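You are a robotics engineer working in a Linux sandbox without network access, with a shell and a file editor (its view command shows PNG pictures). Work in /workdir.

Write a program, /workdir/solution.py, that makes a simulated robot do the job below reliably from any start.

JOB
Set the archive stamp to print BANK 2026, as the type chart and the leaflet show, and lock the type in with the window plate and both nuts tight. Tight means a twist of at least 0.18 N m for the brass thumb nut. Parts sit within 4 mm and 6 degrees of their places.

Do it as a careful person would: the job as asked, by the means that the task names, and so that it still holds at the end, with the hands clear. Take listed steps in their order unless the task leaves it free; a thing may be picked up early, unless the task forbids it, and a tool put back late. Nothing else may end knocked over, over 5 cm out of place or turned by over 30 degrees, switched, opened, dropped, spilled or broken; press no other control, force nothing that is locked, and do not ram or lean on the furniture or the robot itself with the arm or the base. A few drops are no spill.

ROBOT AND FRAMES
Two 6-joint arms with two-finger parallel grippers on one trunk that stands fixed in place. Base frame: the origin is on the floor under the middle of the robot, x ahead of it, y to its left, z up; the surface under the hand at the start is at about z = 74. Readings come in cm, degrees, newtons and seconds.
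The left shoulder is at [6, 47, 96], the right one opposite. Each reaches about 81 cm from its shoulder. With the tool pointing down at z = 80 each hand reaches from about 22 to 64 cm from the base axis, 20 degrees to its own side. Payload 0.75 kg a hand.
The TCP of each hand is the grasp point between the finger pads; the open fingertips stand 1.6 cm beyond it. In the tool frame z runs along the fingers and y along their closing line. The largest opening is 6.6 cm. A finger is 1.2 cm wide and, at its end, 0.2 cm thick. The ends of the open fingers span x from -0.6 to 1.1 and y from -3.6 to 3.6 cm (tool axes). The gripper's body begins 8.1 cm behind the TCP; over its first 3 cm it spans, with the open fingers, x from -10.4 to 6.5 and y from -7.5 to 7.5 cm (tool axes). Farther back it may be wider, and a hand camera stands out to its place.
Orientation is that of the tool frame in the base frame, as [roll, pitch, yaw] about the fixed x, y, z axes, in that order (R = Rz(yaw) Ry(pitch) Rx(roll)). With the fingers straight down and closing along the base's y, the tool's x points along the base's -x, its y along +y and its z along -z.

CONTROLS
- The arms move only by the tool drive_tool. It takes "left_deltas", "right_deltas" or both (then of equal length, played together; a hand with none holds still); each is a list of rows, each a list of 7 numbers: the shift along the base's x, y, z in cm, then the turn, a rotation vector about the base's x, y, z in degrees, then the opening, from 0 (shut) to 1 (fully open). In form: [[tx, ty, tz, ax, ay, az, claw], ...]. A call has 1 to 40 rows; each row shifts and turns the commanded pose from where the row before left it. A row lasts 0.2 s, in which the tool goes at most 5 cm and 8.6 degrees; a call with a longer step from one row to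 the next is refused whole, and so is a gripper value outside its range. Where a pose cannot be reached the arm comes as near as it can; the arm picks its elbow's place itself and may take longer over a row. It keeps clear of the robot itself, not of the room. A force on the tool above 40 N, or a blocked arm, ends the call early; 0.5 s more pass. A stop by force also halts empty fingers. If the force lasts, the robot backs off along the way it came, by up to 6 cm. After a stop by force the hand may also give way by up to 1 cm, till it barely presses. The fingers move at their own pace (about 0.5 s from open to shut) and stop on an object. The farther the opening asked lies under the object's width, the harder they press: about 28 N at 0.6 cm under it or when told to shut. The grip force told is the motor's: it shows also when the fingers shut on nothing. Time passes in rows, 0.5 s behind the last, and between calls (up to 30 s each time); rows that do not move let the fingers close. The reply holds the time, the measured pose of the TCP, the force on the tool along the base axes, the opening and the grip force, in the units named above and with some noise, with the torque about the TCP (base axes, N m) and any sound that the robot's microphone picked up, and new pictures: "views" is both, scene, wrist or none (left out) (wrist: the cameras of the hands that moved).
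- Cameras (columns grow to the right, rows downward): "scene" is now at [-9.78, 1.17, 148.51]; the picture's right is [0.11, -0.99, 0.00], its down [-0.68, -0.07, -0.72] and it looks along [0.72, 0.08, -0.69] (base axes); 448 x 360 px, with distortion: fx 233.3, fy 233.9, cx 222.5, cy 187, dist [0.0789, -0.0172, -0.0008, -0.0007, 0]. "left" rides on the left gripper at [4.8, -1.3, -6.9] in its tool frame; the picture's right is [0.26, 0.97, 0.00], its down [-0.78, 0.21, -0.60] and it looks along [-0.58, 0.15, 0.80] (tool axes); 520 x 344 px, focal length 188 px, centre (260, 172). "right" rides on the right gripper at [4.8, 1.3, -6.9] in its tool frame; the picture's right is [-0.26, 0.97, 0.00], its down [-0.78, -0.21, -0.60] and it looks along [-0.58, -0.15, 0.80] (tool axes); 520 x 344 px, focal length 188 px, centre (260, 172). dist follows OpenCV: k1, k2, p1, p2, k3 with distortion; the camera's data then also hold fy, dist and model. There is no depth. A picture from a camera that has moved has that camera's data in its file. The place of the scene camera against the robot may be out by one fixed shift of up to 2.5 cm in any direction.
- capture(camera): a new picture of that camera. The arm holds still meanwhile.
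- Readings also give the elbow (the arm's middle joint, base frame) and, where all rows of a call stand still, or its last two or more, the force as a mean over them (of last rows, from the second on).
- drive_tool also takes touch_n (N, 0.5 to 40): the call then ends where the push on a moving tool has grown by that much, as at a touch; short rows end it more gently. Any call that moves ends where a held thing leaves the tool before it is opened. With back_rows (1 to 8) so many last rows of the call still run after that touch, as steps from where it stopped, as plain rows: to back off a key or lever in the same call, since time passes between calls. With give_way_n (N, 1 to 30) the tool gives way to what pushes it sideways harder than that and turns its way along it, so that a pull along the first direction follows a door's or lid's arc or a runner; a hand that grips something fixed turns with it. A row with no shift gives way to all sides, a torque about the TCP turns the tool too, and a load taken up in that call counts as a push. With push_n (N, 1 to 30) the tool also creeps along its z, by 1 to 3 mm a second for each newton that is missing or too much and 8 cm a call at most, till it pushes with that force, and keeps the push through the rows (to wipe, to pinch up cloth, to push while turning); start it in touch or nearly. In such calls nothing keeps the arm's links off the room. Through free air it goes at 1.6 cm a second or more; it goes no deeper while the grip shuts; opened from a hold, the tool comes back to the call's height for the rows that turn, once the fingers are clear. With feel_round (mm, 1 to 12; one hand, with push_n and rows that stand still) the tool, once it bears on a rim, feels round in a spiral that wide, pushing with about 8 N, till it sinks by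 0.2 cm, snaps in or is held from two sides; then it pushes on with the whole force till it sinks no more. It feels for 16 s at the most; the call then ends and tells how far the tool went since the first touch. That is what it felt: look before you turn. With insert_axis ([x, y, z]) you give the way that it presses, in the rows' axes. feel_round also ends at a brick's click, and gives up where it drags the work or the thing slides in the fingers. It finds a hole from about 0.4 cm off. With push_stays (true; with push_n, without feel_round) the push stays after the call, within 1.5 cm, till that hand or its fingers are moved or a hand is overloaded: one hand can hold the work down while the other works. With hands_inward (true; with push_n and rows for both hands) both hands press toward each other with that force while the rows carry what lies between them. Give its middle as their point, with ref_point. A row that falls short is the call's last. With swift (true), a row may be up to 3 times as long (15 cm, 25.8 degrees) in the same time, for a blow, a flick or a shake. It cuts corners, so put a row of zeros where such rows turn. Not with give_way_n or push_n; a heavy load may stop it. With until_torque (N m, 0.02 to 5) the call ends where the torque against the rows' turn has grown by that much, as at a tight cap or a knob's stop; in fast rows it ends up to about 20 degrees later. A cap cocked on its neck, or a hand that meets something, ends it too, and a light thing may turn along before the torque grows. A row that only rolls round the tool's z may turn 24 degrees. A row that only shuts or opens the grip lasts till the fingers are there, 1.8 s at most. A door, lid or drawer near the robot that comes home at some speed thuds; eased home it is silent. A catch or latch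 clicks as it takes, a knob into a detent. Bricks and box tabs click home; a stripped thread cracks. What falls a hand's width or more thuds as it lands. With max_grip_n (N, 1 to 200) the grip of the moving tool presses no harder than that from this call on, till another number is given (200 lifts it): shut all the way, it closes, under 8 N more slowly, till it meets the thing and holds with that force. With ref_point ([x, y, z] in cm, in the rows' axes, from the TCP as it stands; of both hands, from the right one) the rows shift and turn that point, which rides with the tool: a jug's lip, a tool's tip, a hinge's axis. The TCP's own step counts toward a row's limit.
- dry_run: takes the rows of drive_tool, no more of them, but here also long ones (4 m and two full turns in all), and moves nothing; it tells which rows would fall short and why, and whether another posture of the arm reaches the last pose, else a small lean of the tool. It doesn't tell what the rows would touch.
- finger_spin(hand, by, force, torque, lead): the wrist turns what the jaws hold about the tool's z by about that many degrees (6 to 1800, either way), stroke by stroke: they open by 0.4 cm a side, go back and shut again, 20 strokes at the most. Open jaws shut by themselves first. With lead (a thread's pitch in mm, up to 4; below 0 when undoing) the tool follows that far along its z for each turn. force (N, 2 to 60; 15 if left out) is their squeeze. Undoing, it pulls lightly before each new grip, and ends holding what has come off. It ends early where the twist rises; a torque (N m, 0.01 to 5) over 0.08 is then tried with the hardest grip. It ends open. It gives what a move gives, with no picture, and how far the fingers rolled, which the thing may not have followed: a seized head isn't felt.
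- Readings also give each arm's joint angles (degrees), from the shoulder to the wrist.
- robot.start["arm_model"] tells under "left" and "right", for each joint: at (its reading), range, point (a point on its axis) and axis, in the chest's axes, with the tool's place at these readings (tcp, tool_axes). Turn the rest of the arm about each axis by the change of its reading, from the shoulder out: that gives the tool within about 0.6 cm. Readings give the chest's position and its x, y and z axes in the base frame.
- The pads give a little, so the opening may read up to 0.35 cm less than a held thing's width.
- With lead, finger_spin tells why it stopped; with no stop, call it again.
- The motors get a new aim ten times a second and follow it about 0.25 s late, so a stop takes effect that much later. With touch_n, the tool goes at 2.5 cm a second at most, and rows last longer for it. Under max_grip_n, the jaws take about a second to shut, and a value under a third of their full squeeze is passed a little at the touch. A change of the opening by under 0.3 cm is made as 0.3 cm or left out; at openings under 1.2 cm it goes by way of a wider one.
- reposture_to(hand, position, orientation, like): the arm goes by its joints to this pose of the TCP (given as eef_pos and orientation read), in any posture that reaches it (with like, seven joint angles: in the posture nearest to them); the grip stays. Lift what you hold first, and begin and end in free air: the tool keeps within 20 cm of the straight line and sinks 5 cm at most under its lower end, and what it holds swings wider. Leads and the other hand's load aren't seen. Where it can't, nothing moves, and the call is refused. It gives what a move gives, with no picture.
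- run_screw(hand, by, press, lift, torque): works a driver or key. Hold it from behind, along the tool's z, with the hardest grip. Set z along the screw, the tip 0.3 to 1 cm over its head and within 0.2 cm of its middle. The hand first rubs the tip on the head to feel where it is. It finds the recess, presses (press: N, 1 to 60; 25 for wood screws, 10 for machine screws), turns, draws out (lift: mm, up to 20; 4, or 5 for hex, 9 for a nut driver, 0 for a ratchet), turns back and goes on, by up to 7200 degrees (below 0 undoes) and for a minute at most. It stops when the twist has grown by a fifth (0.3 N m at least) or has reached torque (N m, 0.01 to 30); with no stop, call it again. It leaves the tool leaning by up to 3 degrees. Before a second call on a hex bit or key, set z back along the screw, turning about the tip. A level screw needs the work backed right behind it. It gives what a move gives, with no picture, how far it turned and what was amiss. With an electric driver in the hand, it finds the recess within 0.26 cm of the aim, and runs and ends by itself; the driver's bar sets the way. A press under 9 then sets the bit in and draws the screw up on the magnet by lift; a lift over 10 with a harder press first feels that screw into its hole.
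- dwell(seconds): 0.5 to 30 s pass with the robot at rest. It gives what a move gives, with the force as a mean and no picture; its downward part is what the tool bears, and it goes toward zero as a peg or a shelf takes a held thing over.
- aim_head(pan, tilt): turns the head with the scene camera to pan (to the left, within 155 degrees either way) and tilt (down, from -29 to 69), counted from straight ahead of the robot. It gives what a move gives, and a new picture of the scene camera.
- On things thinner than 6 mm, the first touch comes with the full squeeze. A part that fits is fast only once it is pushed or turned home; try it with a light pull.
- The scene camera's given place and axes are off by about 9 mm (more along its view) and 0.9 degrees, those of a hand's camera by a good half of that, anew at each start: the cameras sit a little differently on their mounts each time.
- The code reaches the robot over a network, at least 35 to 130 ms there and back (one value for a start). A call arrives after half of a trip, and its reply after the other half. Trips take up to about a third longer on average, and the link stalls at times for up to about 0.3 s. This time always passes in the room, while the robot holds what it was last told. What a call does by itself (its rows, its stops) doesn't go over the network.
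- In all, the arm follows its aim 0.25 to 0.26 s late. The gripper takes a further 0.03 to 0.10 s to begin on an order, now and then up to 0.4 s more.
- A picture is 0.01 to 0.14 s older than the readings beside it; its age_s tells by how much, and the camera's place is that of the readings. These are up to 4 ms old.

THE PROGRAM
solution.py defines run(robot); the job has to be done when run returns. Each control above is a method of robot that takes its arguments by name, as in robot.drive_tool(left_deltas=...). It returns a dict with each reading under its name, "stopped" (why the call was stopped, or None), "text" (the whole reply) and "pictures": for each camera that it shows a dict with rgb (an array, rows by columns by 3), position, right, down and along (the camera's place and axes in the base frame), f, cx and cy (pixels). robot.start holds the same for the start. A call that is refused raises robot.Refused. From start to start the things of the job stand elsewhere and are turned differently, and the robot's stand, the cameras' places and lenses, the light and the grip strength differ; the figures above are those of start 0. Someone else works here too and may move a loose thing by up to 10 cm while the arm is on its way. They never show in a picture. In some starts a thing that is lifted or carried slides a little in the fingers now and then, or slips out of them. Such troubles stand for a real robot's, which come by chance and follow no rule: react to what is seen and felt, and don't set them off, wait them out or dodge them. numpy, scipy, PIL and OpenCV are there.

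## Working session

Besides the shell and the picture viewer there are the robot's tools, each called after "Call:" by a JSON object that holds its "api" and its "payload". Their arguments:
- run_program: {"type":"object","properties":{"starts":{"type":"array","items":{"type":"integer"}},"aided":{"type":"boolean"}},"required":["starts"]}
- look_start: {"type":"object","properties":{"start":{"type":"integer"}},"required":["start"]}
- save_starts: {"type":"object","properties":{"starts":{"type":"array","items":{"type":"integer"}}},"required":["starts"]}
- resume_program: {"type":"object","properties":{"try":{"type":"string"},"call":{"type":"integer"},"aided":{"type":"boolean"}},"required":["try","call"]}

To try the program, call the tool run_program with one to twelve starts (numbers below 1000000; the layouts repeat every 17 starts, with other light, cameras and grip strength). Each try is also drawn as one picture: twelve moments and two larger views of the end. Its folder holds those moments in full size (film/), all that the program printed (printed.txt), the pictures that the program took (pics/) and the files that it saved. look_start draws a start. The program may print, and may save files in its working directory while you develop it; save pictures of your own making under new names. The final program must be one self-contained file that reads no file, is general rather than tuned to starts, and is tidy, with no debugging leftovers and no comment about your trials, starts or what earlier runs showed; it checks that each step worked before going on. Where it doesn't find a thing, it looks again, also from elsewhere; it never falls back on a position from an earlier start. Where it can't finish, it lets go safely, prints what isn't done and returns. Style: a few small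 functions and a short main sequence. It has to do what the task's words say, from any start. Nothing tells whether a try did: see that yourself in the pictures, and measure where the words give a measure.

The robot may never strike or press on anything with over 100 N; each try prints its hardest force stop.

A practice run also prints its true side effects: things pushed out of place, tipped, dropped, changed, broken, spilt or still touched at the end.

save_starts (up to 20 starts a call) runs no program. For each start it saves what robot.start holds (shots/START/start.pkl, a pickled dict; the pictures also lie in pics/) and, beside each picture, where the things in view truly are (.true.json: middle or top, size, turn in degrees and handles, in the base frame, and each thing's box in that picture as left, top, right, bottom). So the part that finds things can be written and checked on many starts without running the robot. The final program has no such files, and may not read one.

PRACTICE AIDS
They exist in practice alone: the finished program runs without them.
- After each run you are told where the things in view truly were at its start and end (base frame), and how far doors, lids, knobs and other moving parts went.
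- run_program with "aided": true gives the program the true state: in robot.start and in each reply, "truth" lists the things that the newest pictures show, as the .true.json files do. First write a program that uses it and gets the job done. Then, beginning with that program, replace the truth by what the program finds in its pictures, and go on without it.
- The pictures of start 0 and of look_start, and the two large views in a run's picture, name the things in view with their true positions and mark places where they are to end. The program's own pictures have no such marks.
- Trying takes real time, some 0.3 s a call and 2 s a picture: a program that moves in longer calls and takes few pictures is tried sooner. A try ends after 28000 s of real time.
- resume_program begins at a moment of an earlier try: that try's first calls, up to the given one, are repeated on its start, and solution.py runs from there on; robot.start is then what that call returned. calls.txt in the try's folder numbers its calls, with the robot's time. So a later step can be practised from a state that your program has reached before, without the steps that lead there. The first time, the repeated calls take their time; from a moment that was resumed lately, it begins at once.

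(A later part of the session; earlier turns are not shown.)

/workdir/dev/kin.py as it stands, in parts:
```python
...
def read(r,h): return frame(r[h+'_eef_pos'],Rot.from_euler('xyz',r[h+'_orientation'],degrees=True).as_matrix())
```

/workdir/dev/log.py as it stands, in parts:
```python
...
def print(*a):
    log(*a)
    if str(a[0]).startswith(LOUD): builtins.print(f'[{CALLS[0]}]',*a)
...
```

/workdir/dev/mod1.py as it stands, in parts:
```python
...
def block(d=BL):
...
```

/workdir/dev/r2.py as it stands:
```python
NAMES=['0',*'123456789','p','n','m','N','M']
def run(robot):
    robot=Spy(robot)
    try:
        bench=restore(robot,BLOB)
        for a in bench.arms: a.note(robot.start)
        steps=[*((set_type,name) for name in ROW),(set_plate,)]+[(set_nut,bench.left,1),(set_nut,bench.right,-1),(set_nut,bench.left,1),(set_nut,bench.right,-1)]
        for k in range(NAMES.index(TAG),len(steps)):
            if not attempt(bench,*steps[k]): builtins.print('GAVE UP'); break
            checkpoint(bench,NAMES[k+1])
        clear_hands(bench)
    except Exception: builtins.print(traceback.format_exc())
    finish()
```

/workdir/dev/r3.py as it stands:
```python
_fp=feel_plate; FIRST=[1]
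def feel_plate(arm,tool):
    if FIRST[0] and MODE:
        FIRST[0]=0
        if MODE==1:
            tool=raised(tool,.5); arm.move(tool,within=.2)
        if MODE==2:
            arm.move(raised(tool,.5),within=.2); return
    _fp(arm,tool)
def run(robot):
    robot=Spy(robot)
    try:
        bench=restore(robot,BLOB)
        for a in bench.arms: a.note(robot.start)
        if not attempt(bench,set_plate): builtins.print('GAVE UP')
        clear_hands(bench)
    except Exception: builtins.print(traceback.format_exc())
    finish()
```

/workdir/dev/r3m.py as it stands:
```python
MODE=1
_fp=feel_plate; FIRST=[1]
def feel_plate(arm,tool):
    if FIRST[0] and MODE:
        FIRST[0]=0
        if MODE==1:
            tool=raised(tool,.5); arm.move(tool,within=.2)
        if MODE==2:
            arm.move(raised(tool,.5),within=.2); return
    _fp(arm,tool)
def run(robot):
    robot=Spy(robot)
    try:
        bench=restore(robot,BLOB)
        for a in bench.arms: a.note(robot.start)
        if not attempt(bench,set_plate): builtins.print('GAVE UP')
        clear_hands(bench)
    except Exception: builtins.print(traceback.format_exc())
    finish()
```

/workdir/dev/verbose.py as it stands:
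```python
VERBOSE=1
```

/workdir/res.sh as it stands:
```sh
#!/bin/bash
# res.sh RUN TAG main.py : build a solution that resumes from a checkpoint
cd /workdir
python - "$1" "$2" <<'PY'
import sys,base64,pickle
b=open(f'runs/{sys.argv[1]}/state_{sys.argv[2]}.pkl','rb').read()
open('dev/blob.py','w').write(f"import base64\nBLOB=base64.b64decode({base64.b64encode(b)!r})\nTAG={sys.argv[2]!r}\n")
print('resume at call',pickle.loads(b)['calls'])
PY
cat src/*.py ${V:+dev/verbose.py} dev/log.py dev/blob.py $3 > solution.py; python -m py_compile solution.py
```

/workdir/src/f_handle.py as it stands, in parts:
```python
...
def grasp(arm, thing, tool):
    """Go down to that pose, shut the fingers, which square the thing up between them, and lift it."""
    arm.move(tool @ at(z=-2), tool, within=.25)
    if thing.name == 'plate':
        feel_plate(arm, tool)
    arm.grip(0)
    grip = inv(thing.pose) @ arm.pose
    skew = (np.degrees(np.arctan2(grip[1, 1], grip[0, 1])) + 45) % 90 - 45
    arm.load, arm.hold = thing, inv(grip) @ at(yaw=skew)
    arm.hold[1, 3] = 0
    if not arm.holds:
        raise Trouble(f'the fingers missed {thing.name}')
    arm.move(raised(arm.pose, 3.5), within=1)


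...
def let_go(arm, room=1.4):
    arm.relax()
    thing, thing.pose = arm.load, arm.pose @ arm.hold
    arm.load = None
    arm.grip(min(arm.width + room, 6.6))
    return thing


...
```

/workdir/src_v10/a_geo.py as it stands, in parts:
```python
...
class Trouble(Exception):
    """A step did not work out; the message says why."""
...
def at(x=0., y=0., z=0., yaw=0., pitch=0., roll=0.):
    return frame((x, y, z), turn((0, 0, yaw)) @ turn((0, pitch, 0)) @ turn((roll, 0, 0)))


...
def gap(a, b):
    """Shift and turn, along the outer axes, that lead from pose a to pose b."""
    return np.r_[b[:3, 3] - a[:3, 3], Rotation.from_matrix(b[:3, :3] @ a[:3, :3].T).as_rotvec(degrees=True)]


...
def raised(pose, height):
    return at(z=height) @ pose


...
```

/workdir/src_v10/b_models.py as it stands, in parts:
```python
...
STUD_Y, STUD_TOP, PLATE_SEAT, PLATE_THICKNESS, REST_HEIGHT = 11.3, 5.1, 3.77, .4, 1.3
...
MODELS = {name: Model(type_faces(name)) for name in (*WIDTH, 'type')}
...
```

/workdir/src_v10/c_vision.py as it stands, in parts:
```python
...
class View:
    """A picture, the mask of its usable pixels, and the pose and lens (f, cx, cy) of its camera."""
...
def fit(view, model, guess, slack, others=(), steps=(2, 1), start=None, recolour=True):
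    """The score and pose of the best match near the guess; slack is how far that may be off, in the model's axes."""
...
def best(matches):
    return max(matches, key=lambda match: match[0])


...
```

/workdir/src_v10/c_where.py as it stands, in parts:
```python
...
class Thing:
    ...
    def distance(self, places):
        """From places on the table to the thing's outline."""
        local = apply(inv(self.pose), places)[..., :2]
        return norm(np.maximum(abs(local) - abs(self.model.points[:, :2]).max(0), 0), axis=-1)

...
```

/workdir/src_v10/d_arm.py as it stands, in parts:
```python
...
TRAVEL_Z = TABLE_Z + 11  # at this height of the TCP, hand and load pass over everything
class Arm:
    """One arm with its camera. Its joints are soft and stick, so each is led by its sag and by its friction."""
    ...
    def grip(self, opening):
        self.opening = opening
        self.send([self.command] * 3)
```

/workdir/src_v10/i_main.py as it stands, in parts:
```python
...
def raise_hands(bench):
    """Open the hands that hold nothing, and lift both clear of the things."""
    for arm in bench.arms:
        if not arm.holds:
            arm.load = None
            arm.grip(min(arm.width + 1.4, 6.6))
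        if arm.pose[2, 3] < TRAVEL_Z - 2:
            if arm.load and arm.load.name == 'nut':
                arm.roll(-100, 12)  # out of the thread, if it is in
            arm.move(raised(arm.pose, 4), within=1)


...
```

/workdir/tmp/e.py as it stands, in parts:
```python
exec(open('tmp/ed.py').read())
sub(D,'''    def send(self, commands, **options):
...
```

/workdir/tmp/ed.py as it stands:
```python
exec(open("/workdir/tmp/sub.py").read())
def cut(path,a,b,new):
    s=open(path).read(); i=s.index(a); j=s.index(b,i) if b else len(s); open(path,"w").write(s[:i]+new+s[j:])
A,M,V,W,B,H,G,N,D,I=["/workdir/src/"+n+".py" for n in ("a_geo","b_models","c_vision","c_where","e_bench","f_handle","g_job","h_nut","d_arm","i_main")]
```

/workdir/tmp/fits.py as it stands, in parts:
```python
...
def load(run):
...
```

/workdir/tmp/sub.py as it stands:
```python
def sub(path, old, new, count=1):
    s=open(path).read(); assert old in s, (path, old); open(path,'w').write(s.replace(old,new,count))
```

```bash
cd /workdir && f=$(ls -d runs/077*); grep -v "fit block\|error" $f/dev.txt | cut -c1-100 | head -60
```

```text
[298]   l to [61.27 30.72 83.95] off [-0.17 0.01 -0.13 0.18 0.16 0.15] w 6.19 sag [0.03 -1.40 -0.65 
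[299]    find_plate 0.65 [-0.25 -0.25 0.00] -10.5
[299]    fit plate 0.80 [0.03 0.33 -0.18 -1.37 0.03 -0.09]
[300]   l to [61.45 30.74 79.95] off [0.06 0.01 0.02 -0.13 0.28 -0.35] w 6.19 sag [0.10 -1.17 -1.28 
[301]    fit plate 0.80 [-0.01 -0.01 -0.03 -0.32 0.03 0.03]
[302]   l to [61.68 30.68 76.46] off [0.09 0.03 0.12 -0.06 0.03 -0.19] w 6.19 sag [0.05 -1.37 -0.88 
[303]    FORCE left [23.20 -5.80 -7.10] drive_tool
[303]   l to [61.68 30.68 76.96] off [-0.12 0.13 -0.49 0.08 0.30 0.02] w 6.19 sag [0.02 -1.45 -0.62 
[304]   l to [61.68 30.68 76.96] off [-0.12 0.10 -0.10 0.08 0.30 0.02] w 6.19 sag [-0.03 -1.60 -0.75
[305]    FORCE left [24.10 -5.90 -4.80] drive_tool
[305]    grip 3.8 3.81
[306]   l to [61.68 30.68 77.96] off [-0.02 -0.01 -0.12 0.07 0.21 -0.08] w 3.81 sag [-0.05 -1.60 -0.
[307]    grip 6.199999999999999 6.19
[308]   l to [61.68 30.68 76.71] off [0.10 -0.04 0.26 -0.22 -0.76 -0.09] w 6.19 sag [-0.05 -1.74 -0.
[309]    grip 3.8 3.86
[310]   l to [61.68 30.68 77.96] off [-0.11 0.07 -0.10 0.14 0.09 0.02] w 3.81 sag [-0.04 -1.40 -1.12
[311]    grip 6.199999999999999 6.19
[312]   l to [61.68 30.68 76.46] off [-0.20 -0.00 -0.19 0.12 0.50 0.02] w 6.19 sag [-0.04 -1.33 -1.3
[313]    grip 0 4.54
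[314]   l to [61.64 30.64 79.71] off [0.04 -0.00 -0.29 -0.09 0.11 0.09] w 4.54 sag [-0.02 -1.40 -1.3
[315]   l to [39.49 13.47 84.62] off [0.20 -0.21 0.36 -0.45 -0.44 -0.27] w 4.54 sag [-0.04 -1.60 -1.
[316]    fit plate 0.84 [0.02 0.07 -0.02 0.05 -0.20 1.00]
[317]   l to [45.01 13.40 81.14] off [0.01 -0.01 0.02 -0.01 -0.11 0.40] w 4.54 sag [-0.03 -1.48 -0.8
[318]    fit plate 0.84 [0.00 -0.01 -0.02 0.00 -0.25 0.00]
[319]   l to [45.02 13.41 80.05] off [-0.02 0.04 0.34 0.17 0.13 -0.01] w 4.54 sag [-0.02 -1.40 -0.95
[320]   l to [44.96 12.56 80.18] off [0.11 0.36 0.22 0.36 0.22 0.19] w 4.54 sag [-0.02 -1.40 -0.95 -
[321]   l to [44.94 13.00 80.05] off [0.13 -0.05 0.33 -0.02 -0.09 0.28] w 4.54 sag [-0.02 -1.40 -0.9
[322]   l to [44.14 13.01 80.05] off [0.41 0.13 0.19 -0.02 -0.29 0.18] w 4.54 sag [-0.02 -1.40 -0.95
[323]   l to [44.16 13.11 79.97] off [0.27 0.11 0.03 0.23 0.10 0.23] w 4.54 sag [-0.02 -1.40 -0.95 -
[324]   l to [44.41 13.21 79.67] off [0.07 -0.05 0.26 0.03 -0.19 0.12] w 4.54 sag [-0.02 -1.40 -0.95
[325]   l to [44.41 13.46 80.02] off [0.15 -0.16 -0.05 -0.06 -0.09 0.12] w 4.54 sag [-0.02 -1.40 -0.
[326]   l to [44.46 13.46 79.67] off [0.13 -0.04 0.13 -0.17 -0.19 0.22] w 4.54 sag [-0.02 -1.40 -0.9
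[329]   l to [44.41 13.46 80.02] off [0.04 0.17 -0.20 0.12 0.30 0.63] w 4.54 sag [-0.02 -1.40 -0.95 
[330]   l to [44.46 13.46 79.67] off [0.04 0.16 -0.06 0.23 0.10 0.33] w 4.54 sag [-0.02 -1.40 -0.95 
[333]   l to [44.53 13.66 78.71] off [0.04 -0.06 0.14 0.24 0.20 0.13] w 4.54 sag [-0.02 -1.40 -0.95 
[337]    grip 5.9399999999999995 5.94
[338]   l to [44.35 13.69 83.06] off [0.11 0.01 0.08 0.21 0.40 0.01] w 5.94 sag [-0.02 -1.40 -0.95 -
[339]   l to [41.53 10.80 85.00] off [-0.01 -0.06 -0.08 0.16 0.06 -0.15] w 5.94 sag [-0.08 -1.57 -0.
[340]    fit plate 0.81 [-0.04 0.15 0.25 -1.45 0.21 -0.43]
[340]    fit plate 0.89 [-0.07 -0.41 0.03 -1.00 0.05 -0.17]
[340]    fit plate 0.89 [-0.00 -0.27 -0.26 0.54 0.11 0.23]
[340]    fit plate 0.68 [-0.04 -0.04 0.05 0.06 -0.18 0.22]
[340]    fit plate 0.61 [-0.14 0.04 0.43 -0.26 -0.32 -1.01]
[340]    fit plate 0.60 [-0.14 0.07 0.03 -0.50 -0.34 -1.19]
[341]    grip 6.6 6.61
[342]    grip 4.68 4.68
[343]   l to [32.00 47.01 91.00] off [0.09 0.04 0.71 -0.19 -1.52 0.28] w 6.61 sag [-0.02 -1.77 -0.32
[343] cpu 10 s, pictures 5
```

```bash
cd /workdir && (echo MODE=2; sed '/^def run/,$d' dev/r3.py; cat dev/r2.py) > dev/r3m.py; ./res.sh 076_start134 9 dev/r3m.py
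```

```text
resume at call 297
```

Call:
{"api": "resume_program", "payload": {"try": "076_start134", "call": 297}}

```text
start 134: the program ran to its end; ended at 1035 s after 339 calls; force stops 0; side effects: none; picture: runs/078_start134/film.png
truly, at the start (base frame, cm): letter b type middle [52.8, 36.7, 75.3], turned -98.0 degrees; letter a type middle [41.4, -9.6, 75.3], turned -89.0 degrees; letter n type middle [36.5, 31.2, 75.3], turned -120.0 degrees; letter k type middle [44.2, -26.0, 75.3], turned -61.0 degrees; type spacer middle [35.9, 26.6, 75.0], turned -103.0 degrees; figure two type middle [50.0, -19.9, 75.3], turned -89.0 degrees; figure nought type middle [52.4, 28.5, 75.3], turned -65.0 degrees; figure two type middle [42.9, 40.6, 75.3], turned -91.0 degrees; figure six type middle [53.6, -4.8, 75.3], turned -61.0 degrees; window plate middle [61.8, 27.9, 75.5], turned -100.0 degrees; brass thumb nut middle [53.5, 0.4, 74.5], turned 121.0 degrees; brass thumb nut middle [57.9, -18.8, 74.5], turned 84.0 degrees; stamp block middle [45.0, 10.0, 76.6], turned -90.0 degrees; letter x type middle [49.0, -16.5, 75.3], turned -97.0 degrees; figure five type middle [43.0, 36.5, 75.3], turned -86.0 degrees; plate rest middle [61.8, 27.9, 74.6], turned -100.0 degrees
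truly, at the end (base frame, cm): letter b type middle [44.9, 3.3, 78.3], turned -90.0 degrees; letter a type middle [44.9, 5.2, 78.3], turned -90.0 degrees; letter n type middle [44.9, 7.1, 78.3], turned -90.0 degrees; letter k type middle [44.9, 8.9, 78.3], turned -90.0 degrees; figure two type middle [45.0, 14.8, 78.3], turned -90.0 degrees; figure nought type middle [45.0, 13.2, 78.3], turned -90.0 degrees; figure two type middle [45.0, 11.6, 78.3], turned -90.0 degrees; figure six type middle [44.9, 16.4, 78.3], turned -90.0 degrees; window plate middle [64.3, 27.5, 75.5], turned -97.0 degrees; brass thumb nut middle [53.5, 0.4, 74.5], turned 121.0 degrees; brass thumb nut middle [57.9, -18.8, 74.5], turned 84.0 degrees; figure five type middle [43.0, 36.5, 75.3], turned -86.0 degrees; letter x type middle [49.0, -16.5, 75.3], turned -97.0 degrees; plate rest middle [61.9, 27.8, 74.6], turned -100.0 degrees; stamp block middle [44.9, 9.9, 76.6], turned -90.0 degrees
[305] Trouble: the fingers missed plate.
[352] Trouble: plate is no longer where it was.
[396] Trouble: plate was not found.
[444] Trouble: plate is no longer where it was.
[491] Trouble: plate is no longer where it was.
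[535] Trouble: plate was not found.
[583] Trouble: plate is no longer where it was.
[632] Trouble: plate is no longer where it was.
GAVE UP
[636] cpu 45 s, pictures 150
```

```bash
cd /workdir && f=$(ls -d runs/078*); awk '/find_plate/{c++} c>=3{print} /CHECKPOINT p/{exit}' $f/dev.txt | grep -v "fit block\|error" | cut -c1-90 | head -50; grep "roll" $f/dev.txt | grep -o "Tz [-0-9.]*" | tr -d 'Tz' | tr '\n' ' ' | cut -c1-900
```

```text
[352]    find_plate 0.66 [-0.25 0.00 0.00] -7.5
[352]    fit plate 0.32 [-0.00 -0.01 -0.75 -1.40 0.11 0.17]
[352] Trouble: plate is no longer where it was.
[353]    grip 6.6 6.58
[354]    grip 6.08 6.08
[355]   l to [32.00 47.01 91.00] off [0.05 -0.11 0.36 0.06 -0.79 -0.29] w 6.58 sag [0.04 -
[356]   r to [24.00 -6.00 86.50] off [0.06 -0.05 -0.24 -0.14 0.09 -0.30] w 6.08 sag [-0.11
[358]   r to [33.00 -6.00 86.50] off [-0.08 -0.06 -0.07 -0.13 -0.11 0.10] w 6.08 sag [-0.0
[360]   r to [42.00 -6.00 86.50] off [0.02 0.04 -0.02 -0.03 -0.01 0.10] w 6.08 sag [-0.10 
[362]   r to [50.05 -6.91 86.58] off [-0.08 0.04 -0.13 -0.28 0.63 0.14] w 6.08 sag [-0.12 
[364]   r to [56.91 -8.44 86.37] off [0.02 -0.10 -0.11 0.07 -0.07 0.14] w 6.08 sag [-0.12 
[366]   r to [59.40 -25.26 86.58] off [-0.01 0.04 -0.21 -0.10 -0.15 -0.17] w 6.08 sag [-0.
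[368]   r to [51.00 -25.00 86.50] off [0.14 0.01 0.02 0.16 -0.41 -0.40] w 6.08 sag [-0.11 
[370]   r to [42.00 -25.00 86.50] off [0.08 0.18 0.35 0.47 -0.31 0.00] w 6.08 sag [-0.07 -
[372]   r to [33.00 -25.00 86.50] off [0.05 -0.10 0.21 0.17 -0.21 0.30] w 6.08 sag [-0.10 
[374]   r to [24.00 -25.00 86.50] off [0.12 0.08 0.25 0.27 -0.31 -0.10] w 6.08 sag [0.05 -
[376]   r to [32.00 -46.99 91.00] off [-0.15 0.11 -0.11 -0.23 0.59 0.30] w 6.08 sag [0.08 
[377]   l to [24.00 38.00 86.50] off [0.13 -0.09 0.16 -0.17 -0.51 0.42] w 6.58 sag [0.26 -
[379]   l to [33.00 38.00 86.50] off [0.10 0.03 -0.16 0.06 0.50 -0.17] w 6.58 sag [0.37 -0
[381]   l to [42.00 38.00 86.50] off [0.01 0.06 -0.18 0.06 0.40 -0.17] w 6.58 sag [0.23 -0
[383]   l to [51.00 38.00 86.50] off [-0.11 0.10 -0.13 0.06 0.10 -0.17] w 6.58 sag [0.15 -
[385]   l to [60.00 38.00 86.50] off [-0.15 -0.05 -0.08 0.03 0.10 0.33] w 6.58 sag [0.09 -
[387]   l to [57.76 16.38 86.58] off [0.13 0.12 -0.18 0.09 0.09 -0.07] w 6.58 sag [0.15 -0
[389]   l to [51.00 15.00 86.50] off [-0.03 0.19 -0.73 0.46 0.60 -0.17] w 6.58 sag [0.02 -
[391]   l to [42.00 15.00 86.50] off [-0.03 -0.28 0.29 0.06 -0.10 -0.18] w 6.58 sag [-0.08
[393]   l to [33.00 15.00 86.50] off [0.11 -0.02 0.17 -0.46 -0.31 0.32] w 6.58 sag [0.17 -
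[395]   l to [24.00 15.00 86.50] off [0.03 0.04 0.16 -0.35 -0.20 0.02] w 6.58 sag [0.07 -1
[396]    find_plate 0.37 [19.50 18.25 -0.20] -6.0
[396] Trouble: plate was not found.
[397]    grip 6.6 6.58
[398]    grip 6.6 6.58
[399]   l to [32.00 47.01 91.00] off [0.16 -0.11 0.33 -0.16 -0.50 0.22] w 6.58 sag [0.02 -
[400]   r to [27.00 -3.00 88.00] off [0.09 -0.26 -0.24 -0.34 0.39 -0.30] w 6.58 sag [-0.26
[402]   r to [36.00 -3.00 88.00] off [-0.02 -0.06 -0.12 -0.03 0.19 0.10] w 6.58 sag [-0.00
[404]   r to [44.53 -3.56 88.05] off [0.03 0.05 -0.04 -0.33 -0.08 0.13] w 6.58 sag [0.06 -
[406]   r to [51.35 -5.54 87.90] off [-0.13 -0.13 -0.68 -0.42 0.78 0.13] w 6.58 sag [-0.03
[408]   r to [57.90 -7.08 87.18] off [0.11 0.04 0.61 0.65 -0.79 -0.13] w 6.58 sag [0.04 -1
[410]   r to [60.99 -22.92 88.11] off [0.05 0.06 0.03 -0.18 -0.12 0.05] w 6.58 sag [0.07 -
[412]   r to [54.00 -22.00 88.00] off [-0.02 -0.01 -0.48 -0.23 0.49 -0.10] w 6.58 sag [-0.
[414]   r to [45.00 -22.00 88.00] off [0.09 -0.02 0.28 0.26 -0.31 -0.40] w 6.58 sag [-0.01
[416]   r to [36.00 -22.00 88.00] off [0.07 0.02 0.31 0.37 -0.51 -0.09] w 6.58 sag [0.08 -
[418]   r to [27.00 -22.00 88.00] off [-0.03 0.01 0.20 0.37 -0.31 0.20] w 6.58 sag [0.09 -
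[420]   r to [32.00 -46.99 91.00] off [-0.11 0.04 0.02 -0.03 -0.01 0.20] w 6.58 sag [0.06 
[421]   l to [27.00 41.00 88.00] off [-0.06 0.04 0.15 0.05 -0.60 -0.08] w 6.58 sag [0.11 -
[423]   l to [36.00 41.00 88.00] off [-0.03 -0.00 -0.29 0.05 0.40 -0.07] w 6.58 sag [0.21 
[425]   l to [45.00 41.00 88.00] off [0.03 0.11 -0.15 0.06 0.60 -0.07] w 6.58 sag [0.21 -0
[427]   l to [54.00 41.00 88.00] off [-0.07 0.01 -0.14 -0.05 0.20 -0.07] w 6.58 sag [0.07 
[429]   l to [62.27 41.08 88.08] off [-0.03 0.03 -0.10 -0.03 0.18 0.07] w 6.58 sag [0.04 -
[431]   l to [59.74 19.72 87.98] off [-0.03 -0.01 -0.08 -0.05 -0.18 -0.01] w 6.58 sag [0.0
[433]   l to [53.38 18.39 88.07] off [-0.03 0.06 -0.78 0.54 0.54 0.18] w 6.58 sag [0.04 -1
```

```bash
cd /workdir && grep -n "def find_plate" -A22 src/c_where.py | cut -d- -f2-; grep -n "^def fit" -A48 src/c_vision.py | cut -d- -f2-; grep -n "^def search" -A28 src/c_vision.py | cut -d- -f2-;  grep -n "^def find_things" -A36 src/c_where.py | cut -d- -f2-; python - <<'E'
import pickle,cv2,numpy as np,glob
exec(''.join(open(f).read() for f in sorted(glob.glob('src/*.py'))))
F=[f for f in pickle.load(open('runs/078_start134/fits.pkl','rb')) if f['name']=='plate']
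print([(f['n'],round(f['score'],2)) for f in F])
ims=[cv2.resize(f['rgb'][...,::-1],None,fx=1.4,fy=1.4) for f in (F[2],F[3])]
cv2.imwrite('tmp/v.png',np.hstack(ims))
E
```

```text
107:def find_plate(view, middle, reach, yaws):
    """The plate is the frame that is neither blue like the table nor brown like the rest that it lies on."""
    top, found = view.overhead((*middle[:2], TABLE_Z + REST_HEIGHT + PLATE_THICKNESS), 15 + reach, 4), []
    grey = np.float32(np.interp(warmth(top.rgb), (-.1, -.02, .1, .25), (-1, 1, 1, -1)) * top.valid)
    down, across = np.mgrid[-60:61, -60:61] / 4
    for yaw in yaws:
        x, y, _ = abs(np.dstack([across, -down, 0 * down]) @ turn((0, 0, yaw))).transpose(2, 0, 1)
        shape = np.float32(2 * ((x < 2.3) & (y < 12.8) & ((x > 1.14) | (y > 7.54))) - ((x < 3.2) & (y < 14)))
        _, score, _, place = cv2.minMaxLoc(cv2.matchTemplate(grey, shape, cv2.TM_CCORR) / abs(shape).sum())
        x, y = np.array(place) / 4 - reach
        found.append(Thing('plate', at(middle[0] + x, middle[1] - y, TABLE_Z + REST_HEIGHT, yaw), score))
    return surest(found)


def find_things(views):
    """The block, roughly, the loose things, and the places of the patches that none of them explains."""
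    top, guesses = mosaic(views), [at(*MIDDLE[:2], TABLE_Z, yaw) for yaw in range(-90, 90, 3)]
    places, things, unexplained = apply(top.pose, top.rays() * 1000), [], []
    block = Thing('block', search(top, MODELS['block'], guesses, 35, 3)[0][1])
    top.valid &= block.distance(places) > 0
    plate = find_plate(top, MIDDLE, 35, range(-90, 90, 3))
    if plate.score > .4:
        things.append(plate)
149:def fit(view, model, guess, slack, others=(), steps=(2, 1), start=None, recolour=True):
    """The score and pose of the best match near the guess; slack is how far that may be off, in the model's axes."""
    pose, prior = guess if start is None else start, np.diag(np.power(slack, -2.))
    for step in steps:
        part, colours = view.crop(apply(pose, model.points), step), palette([(model, pose), *others])
        for count in range(8):
            score, curvature, slope = compare(part, [(model, pose), *others], colours, recolour and step <= 2)
            change = np.linalg.solve(curvature + prior, slope + prior @ gap(np.eye(4), inv(pose) @ guess))
            pose = pose @ moved(np.eye(4), change)
            if count and change @ curvature @ change < .3:
                break
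    return score, pose


def likeness(view, bodies):
    """How well the first body, in its own colours, matches the view."""
    model, pose = bodies[0]
    return compare(view.crop(apply(pose, model.points), 1), bodies, palette(bodies), False)[0]


def best(matches):
    return max(matches, key=lambda match: match[0])


def search(view, model, guesses, reach, scale):
    """Slide each guess over the table to its best match. Returns the scores and poses, the best first."""
    points = apply(guesses[0], model.points)
    middle = (points.min(0) + points.max(0)) / 2
    half = norm(points - middle, axis=1).max() + 4 / scale
    stamp, area = view.overhead(middle, half, scale), view.overhead(middle, half + reach, scale)
    stamp.valid[:], seen, found = True, area.detail(area.rgb), []
    for guess in guesses:
        bodies = [(model, guess)]
        faces = stamp.draw(bodies, 2)[0]
        drawn = stamp.detail(stamp.paint(faces, palette(bodies)))
        energy = cv2.matchTemplate((seen ** 2).sum(2), grow(faces[::2, ::2] > 0, 5), cv2.TM_CCORR)
        scores = cv2.matchTemplate(seen, drawn, cv2.TM_CCORR) / np.sqrt((energy + .1 * (drawn ** 2).sum()) * (drawn ** 2).sum())
        _, score, _, place = cv2.minMaxLoc(scores)
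        x, y = (np.array(place) - len(scores) // 2) / scale
        found.append((score, at(x, -y) @ guess))
    return sorted(found, key=lambda match: -match[0])


def hand_view(picture, pose):
    """The view of a hand's camera, with the colours scaled so that the table has its usual one."""
    rgb = np.float32(picture['rgb'])
    table = np.median(rgb[(rgb[..., 2] > 1.1 * rgb[..., 0]) & (rgb[..., 2] > 50)], 0)
    lens = picture['f'], picture['cx'] - .5, picture['cy'] - .5
    return View(rgb * np.float32(TABLE / table), np.ones(rgb.shape[:2], bool), pose, lens)
173:def search(view, model, guesses, reach, scale):
    """Slide each guess over the table to its best match. Returns the scores and poses, the best first."""
    points = apply(guesses[0], model.points)
    middle = (points.min(0) + points.max(0)) / 2
    half = norm(points - middle, axis=1).max() + 4 / scale
    stamp, area = view.overhead(middle, half, scale), view.overhead(middle, half + reach, scale)
    stamp.valid[:], seen, found = True, area.detail(area.rgb), []
    for guess in guesses:
        bodies = [(model, guess)]
        faces = stamp.draw(bodies, 2)[0]
        drawn = stamp.detail(stamp.paint(faces, palette(bodies)))
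        energy = cv2.matchTemplate((seen ** 2).sum(2), grow(faces[::2, ::2] > 0, 5), cv2.TM_CCORR)
        scores = cv2.matchTemplate(seen, drawn, cv2.TM_CCORR) / np.sqrt((energy + .1 * (drawn ** 2).sum()) * (drawn ** 2).sum())
        _, score, _, place = cv2.minMaxLoc(scores)
        x, y = (np.array(place) - len(scores) // 2) / scale
        found.append((score, at(x, -y) @ guess))
    return sorted(found, key=lambda match: -match[0])


def hand_view(picture, pose):
    """The view of a hand's camera, with the colours scaled so that the table has its usual one."""
    rgb = np.float32(picture['rgb'])
    table = np.median(rgb[(rgb[..., 2] > 1.1 * rgb[..., 0]) & (rgb[..., 2] > 50)], 0)
    lens = picture['f'], picture['cx'] - .5, picture['cy'] - .5
    return View(rgb * np.float32(TABLE / table), np.ones(rgb.shape[:2], bool), pose, lens)


def told_camera(picture):
    axes = Rotation.from_matrix(np.c_[picture['right'], picture['down'], picture['along']])
121:def find_things(views):
    """The block, roughly, the loose things, and the places of the patches that none of them explains."""
    top, guesses = mosaic(views), [at(*MIDDLE[:2], TABLE_Z, yaw) for yaw in range(-90, 90, 3)]
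    places, things, unexplained = apply(top.pose, top.rays() * 1000), [], []
    block = Thing('block', search(top, MODELS['block'], guesses, 35, 3)[0][1])
    top.valid &= block.distance(places) > 0
    plate = find_plate(top, MIDDLE, 35, range(-90, 90, 3))
    if plate.score > .4:
        things.append(plate)
        top.valid &= plate.distance(places) > 1.5
    for place, kind in spots(top):
        thing = identify(views, kind, place)
        if thing.score > FOUND:
            things.append(thing)
        else:
            unexplained.append(place)
    return block, things, unexplained
[(299, np.float32(0.8)), (301, np.float32(0.8)), (352, np.float32(0.32)), (442, np.float32(0.61)), (444, np.float32(0.23)), (491, np.float32(0.28)), (581, np.float32(0.62)), (583, np.float32(0.21)), (630, np.float32(0.6)), (632, np.float32(0.2))]
```

View /workdir/tmp/v.png

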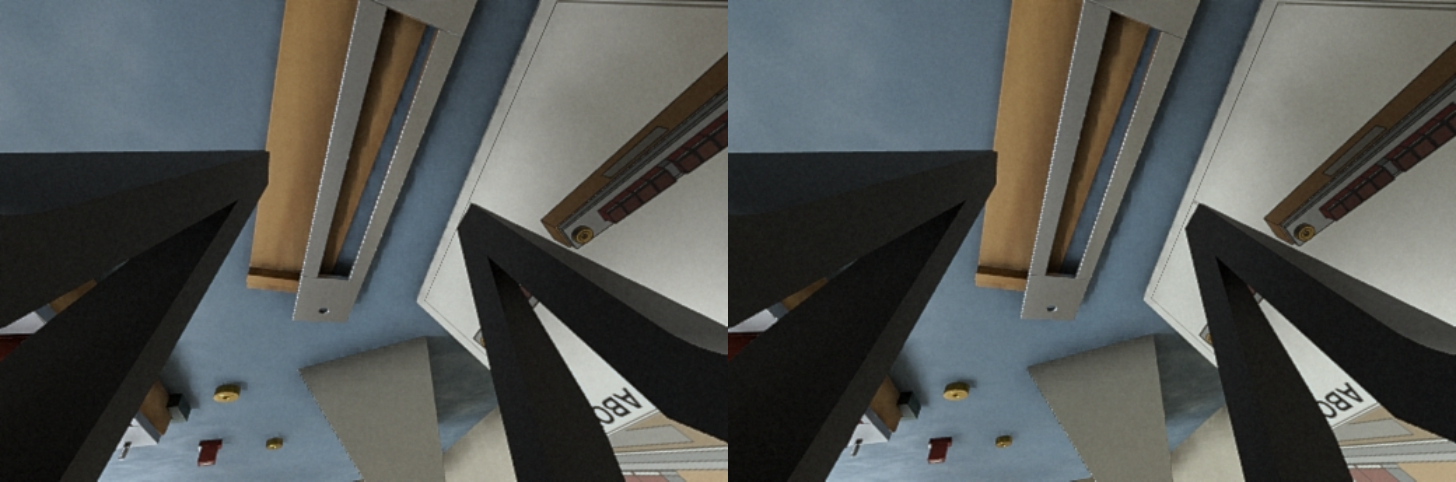

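```bash
cd /workdir && cat > tmp/t_rest.py <<'E'
import pickle,cv2,numpy as np,glob,time
exec(''.join(open(f).read() for f in sorted(glob.glob('src/*.py'))))
np.set_printoptions(precision=2,suppress=True,linewidth=200)
for run in ['078_start134','076_start134','077_start134']+[f'070_start{s}' for s in range(123,129)]:
    F=[f for f in pickle.load(open(f'runs/{run}/fits.pkl','rb')) if f['name']=='plate' and f['others'] and f['others'][0][0]=='rest']
    for f in F[:6]:
        rgb=np.float32(f['rgb']); v=View(rgb,np.unpackbits(f['valid'])[:rgb.shape[0]*rgb.shape[1]].reshape(rgb.shape[:2])>0,f['pose'],f['lens'])
        g=f['guess']; t=time.time()
        ms=[(*fit(v,MODELS['plate'],g,f['slack'],[(MODELS['rest'],g@at(x,0,-REST_HEIGHT))],(4,2,1)),x) for x in (0,-1.2,1.2,-2.4,2.4)]
        s,p,x=best(ms)
        print(run,f['n'],'old %.2f'%f['score'],np.array([m[0] for m in ms]),'x',x,gap(at(),inv(g)@p),'%.1fs'%(time.time()-t))
E
python tmp/t_rest.py; grep -n "^SEEN\|SEEN.*=" src/*.py | head -3
```

```text
078_start134 299 old 0.80 [0.8  0.61 0.56 0.19 0.45] x 0 [ 0.04  0.29 -0.17 -1.39  0.02 -0.09] 1.1s
078_start134 301 old 0.80 [0.8  0.7  0.62 0.6  0.41] x 0 [ 0.   -0.01 -0.06 -0.15 -0.05  0.06] 1.7s
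078_start134 352 old 0.32 [0.32 0.5  0.53 0.66 0.34] x -2.4 [ 0.07 -0.09 -0.37 -0.37  0.09  0.23] 1.3s
078_start134 442 old 0.61 [0.57 0.48 0.53 0.65 0.33] x -2.4 [ 0.06 -0.12 -0.25 -0.19  0.08  0.23] 1.2s
078_start134 444 old 0.23 [0.23 0.54 0.6  0.71 0.06] x -2.4 [ 0.04 -0.79 -0.27 -1.12  0.15 -0.07] 1.8s
078_start134 491 old 0.28 [0.27 0.49 0.5  0.66 0.32] x -2.4 [ 0.05  0.16 -0.25 -0.92  0.1   0.3 ] 1.2s
076_start134 299 old 0.79 [0.79 0.64 0.55 0.22 0.41] x 0 [ 0.05  0.07 -0.24 -1.25  0.05 -0.  ] 1.1s
076_start134 301 old 0.80 [0.8  0.74 0.68 0.58 0.43] x 0 [-0.02 -0.04  0.01  0.01 -0.11  0.05] 1.6s
076_start134 350 old 0.76 [0.76 0.73 0.79 0.63 0.59] x 1.2 [ 0.    0.18 -0.09 -0.62 -0.03 -0.68] 1.3s
076_start134 353 old 0.67 [0.67 0.71 0.73 0.63 0.6 ] x 1.2 [ 0.08  0.03 -0.21  0.79 -0.3   0.22] 1.4s
077_start134 299 old 0.80 [0.8  0.63 0.55 0.21 0.45] x 0 [ 0.03  0.33 -0.18 -1.36  0.03 -0.08] 1.2s
077_start134 301 old 0.80 [0.8  0.7  0.62 0.6  0.41] x 0 [-0.01 -0.   -0.03 -0.34  0.03  0.03] 1.7s
070_start123 303 old 0.83 [0.83 0.63 0.64 0.58 0.45] x 0 [ 0.14  0.16 -0.08 -1.07 -0.07  0.33] 0.9s
070_start123 305 old 0.85 [0.85 0.7  0.66 0.57 0.41] x 0 [ 0.01  0.09 -0.08 -0.45 -0.05  0.22] 1.2s
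070_start124 301 old 0.78 [0.78 0.61 0.59 0.51 0.45] x 0 [ 0.14  0.45  0.19 -0.51 -0.1   0.75] 1.0s
070_start124 305 old 0.82 [0.82 0.64 0.58 0.14 0.42] x 0 [ 0.04  0.   -0.12 -0.35  0.08 -0.16] 1.3s
070_start125 302 old 0.83 [0.83 0.62 0.53 0.63 0.43] x 0 [ 0.01  0.34 -0.14 -1.17 -0.11 -0.87] 1.0s
070_start125 304 old 0.83 [0.83 0.69 0.63 0.16 0.41] x 0 [-0.    0.02 -0.02 -0.23 -0.23  0.28] 1.5s
070_start126 356 old 0.82 [0.82 0.57 0.53 0.6  0.37] x 0 [ 0.05 -0.02 -0.03  0.14 -0.01  0.3 ] 1.0s
070_start126 358 old 0.81 [0.81 0.6  0.59 0.16 0.41] x 0 [ 0.02  0.02  0.   -0.24 -0.05 -0.14] 1.2s
070_start127 360 old 0.85 [0.85 0.72 0.65 0.63 0.48] x 0 [ 0.11 -0.   -0.04 -0.65 -0.12 -0.29] 0.7s
070_start127 362 old 0.84 [0.84 0.71 0.72 0.15 0.45] x 0 [-0.    0.12 -0.03 -0.14 -0.13  0.33] 1.2s
070_start128 286 old 0.79 [0.79 0.68 0.74 0.47 0.49] x 0 [ 0.09  0.38  0.26 -0.25 -0.12 -0.23] 1.0s
070_start128 288 old 0.82 [0.82 0.73 0.77 0.12 0.47] x 0 [ 0.05  0.05 -0.21 -0.7   0.03 -0.05] 1.3s
src/c_where.py:7:SEEN, FOUND = .45, .6  # the least score of a match that counts, where a thing is expected and where it is not
```

```bash
cd /workdir && python - <<'E'
exec(open('tmp/ed.py').read())
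sub(B,'''        if thing.name == 'plate':
            rest = MODELS['rest'], raised(thing.pose, -REST_HEIGHT)
            score, pose = fit(view, *thing.body, (1, 1, .4, 1, .3, 3), [rest], (4, 2, 1))
''','''        if thing.name == 'plate':  # it may lie off the middle of its rest
            rests = [(MODELS['rest'], thing.pose @ at(x, 0, -REST_HEIGHT)) for x in (0, -1.2, 1.2, -2.4, 2.4)]
            score, pose = best(fit(view, *thing.body, (1, 1, .4, 1, .3, 3), [rest], (4, 2, 1)) for rest in rests)
''')
E
./res.sh 076_start134 9 dev/r3m.py
```

```text
resume at call 297
```

Call:
{"api": "resume_program", "payload": {"try": "076_start134", "call": 297}}

```text
start 134: the program ran to its end; ended at 1047 s after 353 calls; force stops 0; side effects: none; picture: runs/079_start134/film.png
truly, at the start (base frame, cm): letter b type middle [52.8, 36.7, 75.3], turned -98.0 degrees; letter a type middle [41.4, -9.6, 75.3], turned -89.0 degrees; letter n type middle [36.5, 31.2, 75.3], turned -120.0 degrees; letter k type middle [44.2, -26.0, 75.3], turned -61.0 degrees; type spacer middle [35.9, 26.6, 75.0], turned -103.0 degrees; figure two type middle [50.0, -19.9, 75.3], turned -89.0 degrees; figure nought type middle [52.4, 28.5, 75.3], turned -65.0 degrees; figure two type middle [42.9, 40.6, 75.3], turned -91.0 degrees; figure six type middle [53.6, -4.8, 75.3], turned -61.0 degrees; window plate middle [61.8, 27.9, 75.5], turned -100.0 degrees; brass thumb nut middle [53.5, 0.4, 74.5], turned 121.0 degrees; brass thumb nut middle [57.9, -18.8, 74.5], turned 84.0 degrees; stamp block middle [45.0, 10.0, 76.6], turned -90.0 degrees; letter x type middle [49.0, -16.5, 75.3], turned -97.0 degrees; figure five type middle [43.0, 36.5, 75.3], turned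 -86.0 degrees; plate rest middle [61.8, 27.9, 74.6], turned -100.0 degrees
truly, at the end (base frame, cm): letter b type middle [44.9, 3.4, 78.3], turned -89.0 degrees; letter a type middle [44.9, 5.2, 78.3], turned -89.0 degrees; letter n type middle [44.9, 7.1, 78.3], turned -89.0 degrees; letter k type middle [44.9, 9.0, 78.3], turned -89.0 degrees; type spacer middle [44.9, 10.4, 78.0], turned -89.0 degrees; figure two type middle [44.9, 14.9, 78.3], turned -90.0 degrees; figure nought type middle [44.9, 13.3, 78.3], turned -89.0 degrees; figure two type middle [44.9, 11.7, 78.3], turned -89.0 degrees; figure six type middle [44.9, 16.5, 78.3], turned -90.0 degrees; window plate middle [45.2, 9.9, 79.2], turned -90.0 degrees; brass thumb nut middle [53.5, 0.4, 74.5], turned 121.0 degrees; brass thumb nut middle [57.9, -18.8, 74.5], turned 84.0 degrees; figure five type middle [43.0, 36.5, 75.3], turned -86.0 degrees; letter x type middle [49.0, -16.5, 75.3], turned -97.0 degrees; plate rest middle [61.9, 27.8, 74.6], turned -100.0 degrees; stamp block middle [44.9, 10.0, 76.6], turned -90.0 degrees
[306] Trouble: the fingers missed plate.
[382] Trouble: stopped in row 16 (left hand): the held thing left the tool; the commanded pose is now the measured one.
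[427] Trouble: plate was not found.
[471] Trouble: plate was not found.
[515] Trouble: plate was not found.
[559] Trouble: plate was not found.
[603] Trouble: plate was not found.
[647] Trouble: plate was not found.
GAVE UP
[650] cpu 49 s, pictures 146
```

```bash
cd /workdir && f=$(ls -d runs/079*); awk '/find_plate/{c++} c>=3{print} /CHECKPOINT p/{exit}' $f/dev.txt | grep -v "fit block\|error" | cut -c1-90 | head -36; grep "roll" $f/dev.txt | grep -o "Tz [-0-9.]*" | tr -d 'Tz' | tr '\n' ' ' | cut -c1-900
```

```text
[353]    find_plate 0.72 [-0.25 -0.25 0.00] -15.0
[353]    fit plate 0.73 [0.00 0.06 -0.03 -0.07 0.04 -0.38]
[353]    fit plate 0.70 [0.02 0.00 -0.10 -0.16 0.07 -0.39]
[353]    fit plate 0.66 [-0.12 0.00 0.13 1.03 0.08 -0.35]
[353]    fit plate 0.59 [0.05 -0.68 -0.55 0.20 0.17 -0.42]
[353]    fit plate 0.13 [0.73 0.00 -0.05 0.35 -0.04 4.85]
[354]   l to [62.51 30.54 79.85] off [0.01 0.01 0.01 0.03 0.18 -0.16] w 6.19 sag [-0.06 -1
[355]    fit plate 0.74 [0.04 -0.05 -0.02 0.21 0.05 0.12]
[355]    fit plate 0.71 [0.04 -0.05 -0.04 0.10 0.13 0.11]
[355]    fit plate 0.71 [0.06 -0.02 -0.16 1.04 -0.10 0.24]
[355]    fit plate 0.61 [0.07 -0.62 -0.41 1.90 0.00 0.24]
[355]    fit plate 0.59 [-0.12 -0.05 0.13 1.02 -0.04 -0.03]
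[356]   l to [63.00 30.36 76.39] off [0.03 0.02 -0.05 -0.04 -0.06 -0.36] w 6.19 sag [-0.07
[357]    grip 3.8 4.51
[358]    grip 0 4.51
[359]   l to [63.23 30.36 79.86] off [-0.20 0.10 -0.92 0.41 0.72 0.01] w 4.51 sag [-0.09 -
[360]   l to [39.41 13.58 84.75] off [0.04 -0.13 0.13 -0.30 -0.21 0.06] w 4.51 sag [-0.08 
[361]    fit plate 0.84 [-0.02 0.24 -0.03 -0.10 -0.21 0.50]
[362]   l to [44.96 13.33 81.28] off [-0.05 0.03 0.18 -0.05 -0.12 0.26] w 4.51 sag [-0.04 
[363]    fit plate 0.84 [0.01 -0.01 -0.01 -0.02 -0.22 0.02]
[364]   l to [44.96 13.34 80.19] off [0.03 0.05 0.42 0.15 -0.20 0.22] w 4.51 sag [-0.02 -1
[365]   l to [44.91 12.49 80.40] off [0.10 0.30 0.14 0.45 0.10 0.12] w 4.51 sag [-0.02 -1.
[366]   l to [44.89 12.87 80.27] off [0.13 -0.03 0.24 -0.32 -0.00 0.09] w 4.51 sag [-0.02 
[367]   l to [44.09 12.87 80.27] off [0.40 0.16 0.00 0.17 -0.61 0.21] w 4.51 sag [-0.02 -1
[368]   l to [44.08 12.97 80.19] off [0.30 0.25 -0.12 0.38 -0.01 0.50] w 4.51 sag [-0.02 -
[369]   l to [44.33 13.07 79.89] off [0.11 0.13 0.18 0.28 -0.21 0.39] w 4.51 sag [-0.02 -1
[370]   l to [44.33 13.32 80.24] off [0.12 -0.11 -0.18 0.19 -0.11 0.19] w 4.51 sag [-0.02 
[371]   l to [44.38 13.32 79.89] off [0.09 -0.09 0.19 0.19 -0.11 0.19] w 4.51 sag [-0.02 -
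[374]   l to [44.33 13.32 80.24] off [0.08 0.06 -0.21 -0.01 0.19 0.28] w 4.51 sag [-0.02 -
[375]   l to [44.38 13.32 79.89] off [0.09 0.05 0.15 -0.00 -0.11 0.08] w 4.51 sag [-0.02 -
[378]   l to [44.33 13.07 80.24] off [0.12 0.04 0.01 0.10 -0.01 0.08] w 4.51 sag [-0.02 -1
[379]   l to [44.38 13.07 79.89] off [0.05 0.02 0.18 0.10 -0.01 0.18] w 4.51 sag [-0.02 -1
[381] drive_tool STOPPED stopped in row 16 (left hand): the held thing left the tool; the 
[382] Trouble: stopped in row 16 (left hand): the held thing left the tool; the commanded 
[383]    grip 3.98 3.92
[384]   l to [44.60 13.23 83.24] off [0.10 -0.12 -0.15 0.19 0.40 0.21] w 3.98 sag [-0.02 -
```

```bash
cd /workdir && sed -n 28,45p src/c_where.py && python - <<'E'
exec(open('tmp/ed.py').read())
sub(I,'''    for arm in bench.arms:
        if not arm.holds:
            arm.load = None
            arm.grip(min(arm.width + 1.4, 6.6))
        if arm.pose[2, 3] < TRAVEL_Z - 2:
''','''    for arm in bench.arms:
        is_low = arm.pose[2, 3] < TRAVEL_Z - 2
        if not arm.holds:
            if arm.load and arm.load.name != 'nut' and is_low and bench.block.distance(arm.pose[:3, 3]) <= 0:
                bench.released = let_go(arm)  # it will have stayed on the block
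            arm.load = None
            arm.grip(min(arm.width + 1.4, 6.6))
        if is_low:
''')
E
cat > dev/r4.py <<'E'
DROPS={'6':0,'plate':0}
_glide=Arm.glide
def glide(s,*g,**k):
    r=_glide(s,*g,**k)
    if s.load and s.load.name in DROPS and k.get('pace')==.5:
        DROPS[s.load.name]+=1
        if DROPS[s.load.name]=={'6':2,'plate':6}[s.load.name]:
            s.grip(s.width+.7); raise Trouble('dev drop')
    return r
Arm.glide=glide
E
cat dev/r4.py dev/r2.py > dev/r3m.py; ./res.sh 076_start134 8 dev/r3m.py
```

```text
        return 2.2 if abs(grip[0, 1]) > .7 or yaw % 180 else WIDTH.get(kind, 1.75)

    def distance(self, places):
        """From places on the table to the thing's outline."""
        local = apply(inv(self.pose), places)[..., :2]
        return norm(np.maximum(abs(local) - abs(self.model.points[:, :2]).max(0), 0), axis=-1)

    def blocks(self, points, margin=.3):
        """Whether a point lies within the outline of what stands higher than it."""
        local, own = apply(inv(self.pose), points)[:, None], self.model.points
        beyond = (own[:, 2:] > local[..., 2:] - margin) & (abs(own[:, :2]) > abs(local[..., :2]) - margin)
        return beyond.any(1).all(1).any()


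def surest(things):
    return max(things, key=lambda thing: thing.score)


resume at call 259
```

```bash
cd /workdir && python - <<'E'
exec(open('tmp/ed.py').read())
sub(I,'''        if not arm.holds:
            if arm.load and arm.load.name != 'nut' and is_low and bench.block.distance(arm.pose[:3, 3]) <= 0:
                bench.released = let_go(arm)  # it will have stayed on the block
            arm.load = None
''','''        is_lost = arm.load and not arm.holds
        if is_lost and is_low and arm.load.name != 'nut' and bench.block.distance(arm.pose[:3, 3]) <= 0:
            bench.released = let_go(arm)  # it will have stayed on the block
        elif not arm.holds:
            arm.load = None
''')
E
./res.sh 076_start134 8 dev/r3m.py
```

```text
resume at call 259
```

Call:
{"api": "resume_program", "payload": {"try": "076_start134", "call": 259}}

```text
start 134: the program ran to its end; ended at 1290 s after 433 calls; force stops 0; side effects: none; picture: runs/080_start134/film.png
truly, at the start (base frame, cm): letter b type middle [52.8, 36.7, 75.3], turned -98.0 degrees; letter a type middle [41.4, -9.6, 75.3], turned -89.0 degrees; letter n type middle [36.5, 31.2, 75.3], turned -120.0 degrees; letter k type middle [44.2, -26.0, 75.3], turned -61.0 degrees; type spacer middle [35.9, 26.6, 75.0], turned -103.0 degrees; figure two type middle [50.0, -19.9, 75.3], turned -89.0 degrees; figure nought type middle [52.4, 28.5, 75.3], turned -65.0 degrees; figure two type middle [42.9, 40.6, 75.3], turned -91.0 degrees; figure six type middle [53.6, -4.8, 75.3], turned -61.0 degrees; window plate middle [61.8, 27.9, 75.5], turned -100.0 degrees; brass thumb nut middle [53.5, 0.4, 74.5], turned 121.0 degrees; brass thumb nut middle [57.9, -18.8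, 74.5], turned 84.0 degrees; stamp block middle [45.0, 10.0, 76.6], turned -90.0 degrees; letter x type middle [49.0, -16.5, 75.3], turned -97.0 degrees; figure five type middle [43.0, 36.5, 75.3], turned -86.0 degrees; plate rest middle [61.8, 27.9, 74.6], turned -100.0 degrees
truly, at the end (base frame, cm): letter b type middle [45.0, 3.4, 78.3], turned -90.0 degrees; letter a type middle [45.0, 5.2, 78.3], turned -90.0 degrees; letter n type middle [45.0, 7.1, 78.3], turned -90.0 degrees; letter k type middle [45.0, 9.0, 78.3], turned -90.0 degrees; figure two type middle [45.1, 14.8, 78.3], turned -90.0 degrees; figure nought type middle [45.0, 13.2, 78.3], turned -90.0 degrees; figure two type middle [45.0, 11.6, 78.3], turned -90.0 degrees; figure six type middle [45.1, 16.4, 78.3], turned -90.0 degrees; window plate middle [45.0, 10.0, 78.0], turned -90.0 degrees; brass thumb nut middle [45.1, 21.3, 78.7], turned 33.0 degrees; brass thumb nut middle [44.9, -1.3, 78.7], turned 132.0 degrees; figure five type middle [43.0, 36.5, 75.3], turned -86.0 degrees; letter x type middle [49.0, -16.5, 75.3], turned -97.0 degrees; plate rest middle [61.8, 27.9, 74.6], turned -100.0 degrees; stamp block middle [45.0, 10.0, 76.6], turned -90.0 degrees
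[288] Trouble: dev drop.
[299] Trouble: 6 did not lie in its place.
[347] Trouble: dev drop.
[360] Trouble: plate did not lie in its place.
[692] cpu 68 s, pictures 68
```

```bash
cd /workdir && f=$(ls -d runs/080*); grep "Trouble\|CHECK\| grip 0\| grip 3.8 4" $f/dev.txt | head -24 | cut -c1-70 | tr '\n' ';'; echo; grep "roll" $f/dev.txt | grep -o "Tz [-0-9.]*" | tr -d 'Tz' | tr '\n' ' ' | cut -c1-900
```

```text
[266]    grip 0 1.48;[280]    grip 0 2.1;[288] Trouble: dev drop.;[298]    grip 0 2.24;[299] Trouble: 6 did not lie in its place.;[311]    grip 0 2.1;[326] CHECKPOINT 9;[332]    grip 3.8 4.54;[333]    grip 0 4.54;[347] Trouble: dev drop.;[358]    grip 3.8 4.54;[359]    grip 0 4.54;[360] Trouble: plate did not lie in its place.;[386] CHECKPOINT p;[395]    grip 0 2.44;[410]    grip 0 2.44;[443]    grip 0 2.44;[450]    grip 0 2.44;[457]    grip 0 2.44;[462]    grip 0 2.44;[470]    grip 0 2.44;[478]    grip 0 2.44;[483]    grip 0 2.44;[489]    grip 0 2.44;
 0.04  0.15  -0.03  0.06  -0.06  0.11  0.06  0.05  0.04  0.0  0.02  -0.01  -0.01  0.15  0.05  0.0  0.05  0.23  0.33  0.02  0.25  0.36  0.02  0.0  0.07  0.04  0.03  0.08  0.02  -0.02  -0.01  0.06  -0.01  0.04  -0.03  0.05  -0.02  0.11  -0.01  0.03  0.02  0.13  0.11  0.17  0.31  0.01  0.16  0.13  0.16  0.34  0.01  0.14  0.31  -0.01  0.18  0.28  -0.02  0.12  0.09  0.13  0.3  0.01  0.14  0.11  0.12  0.31  0.28  0.22  0.14  0.1 
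```

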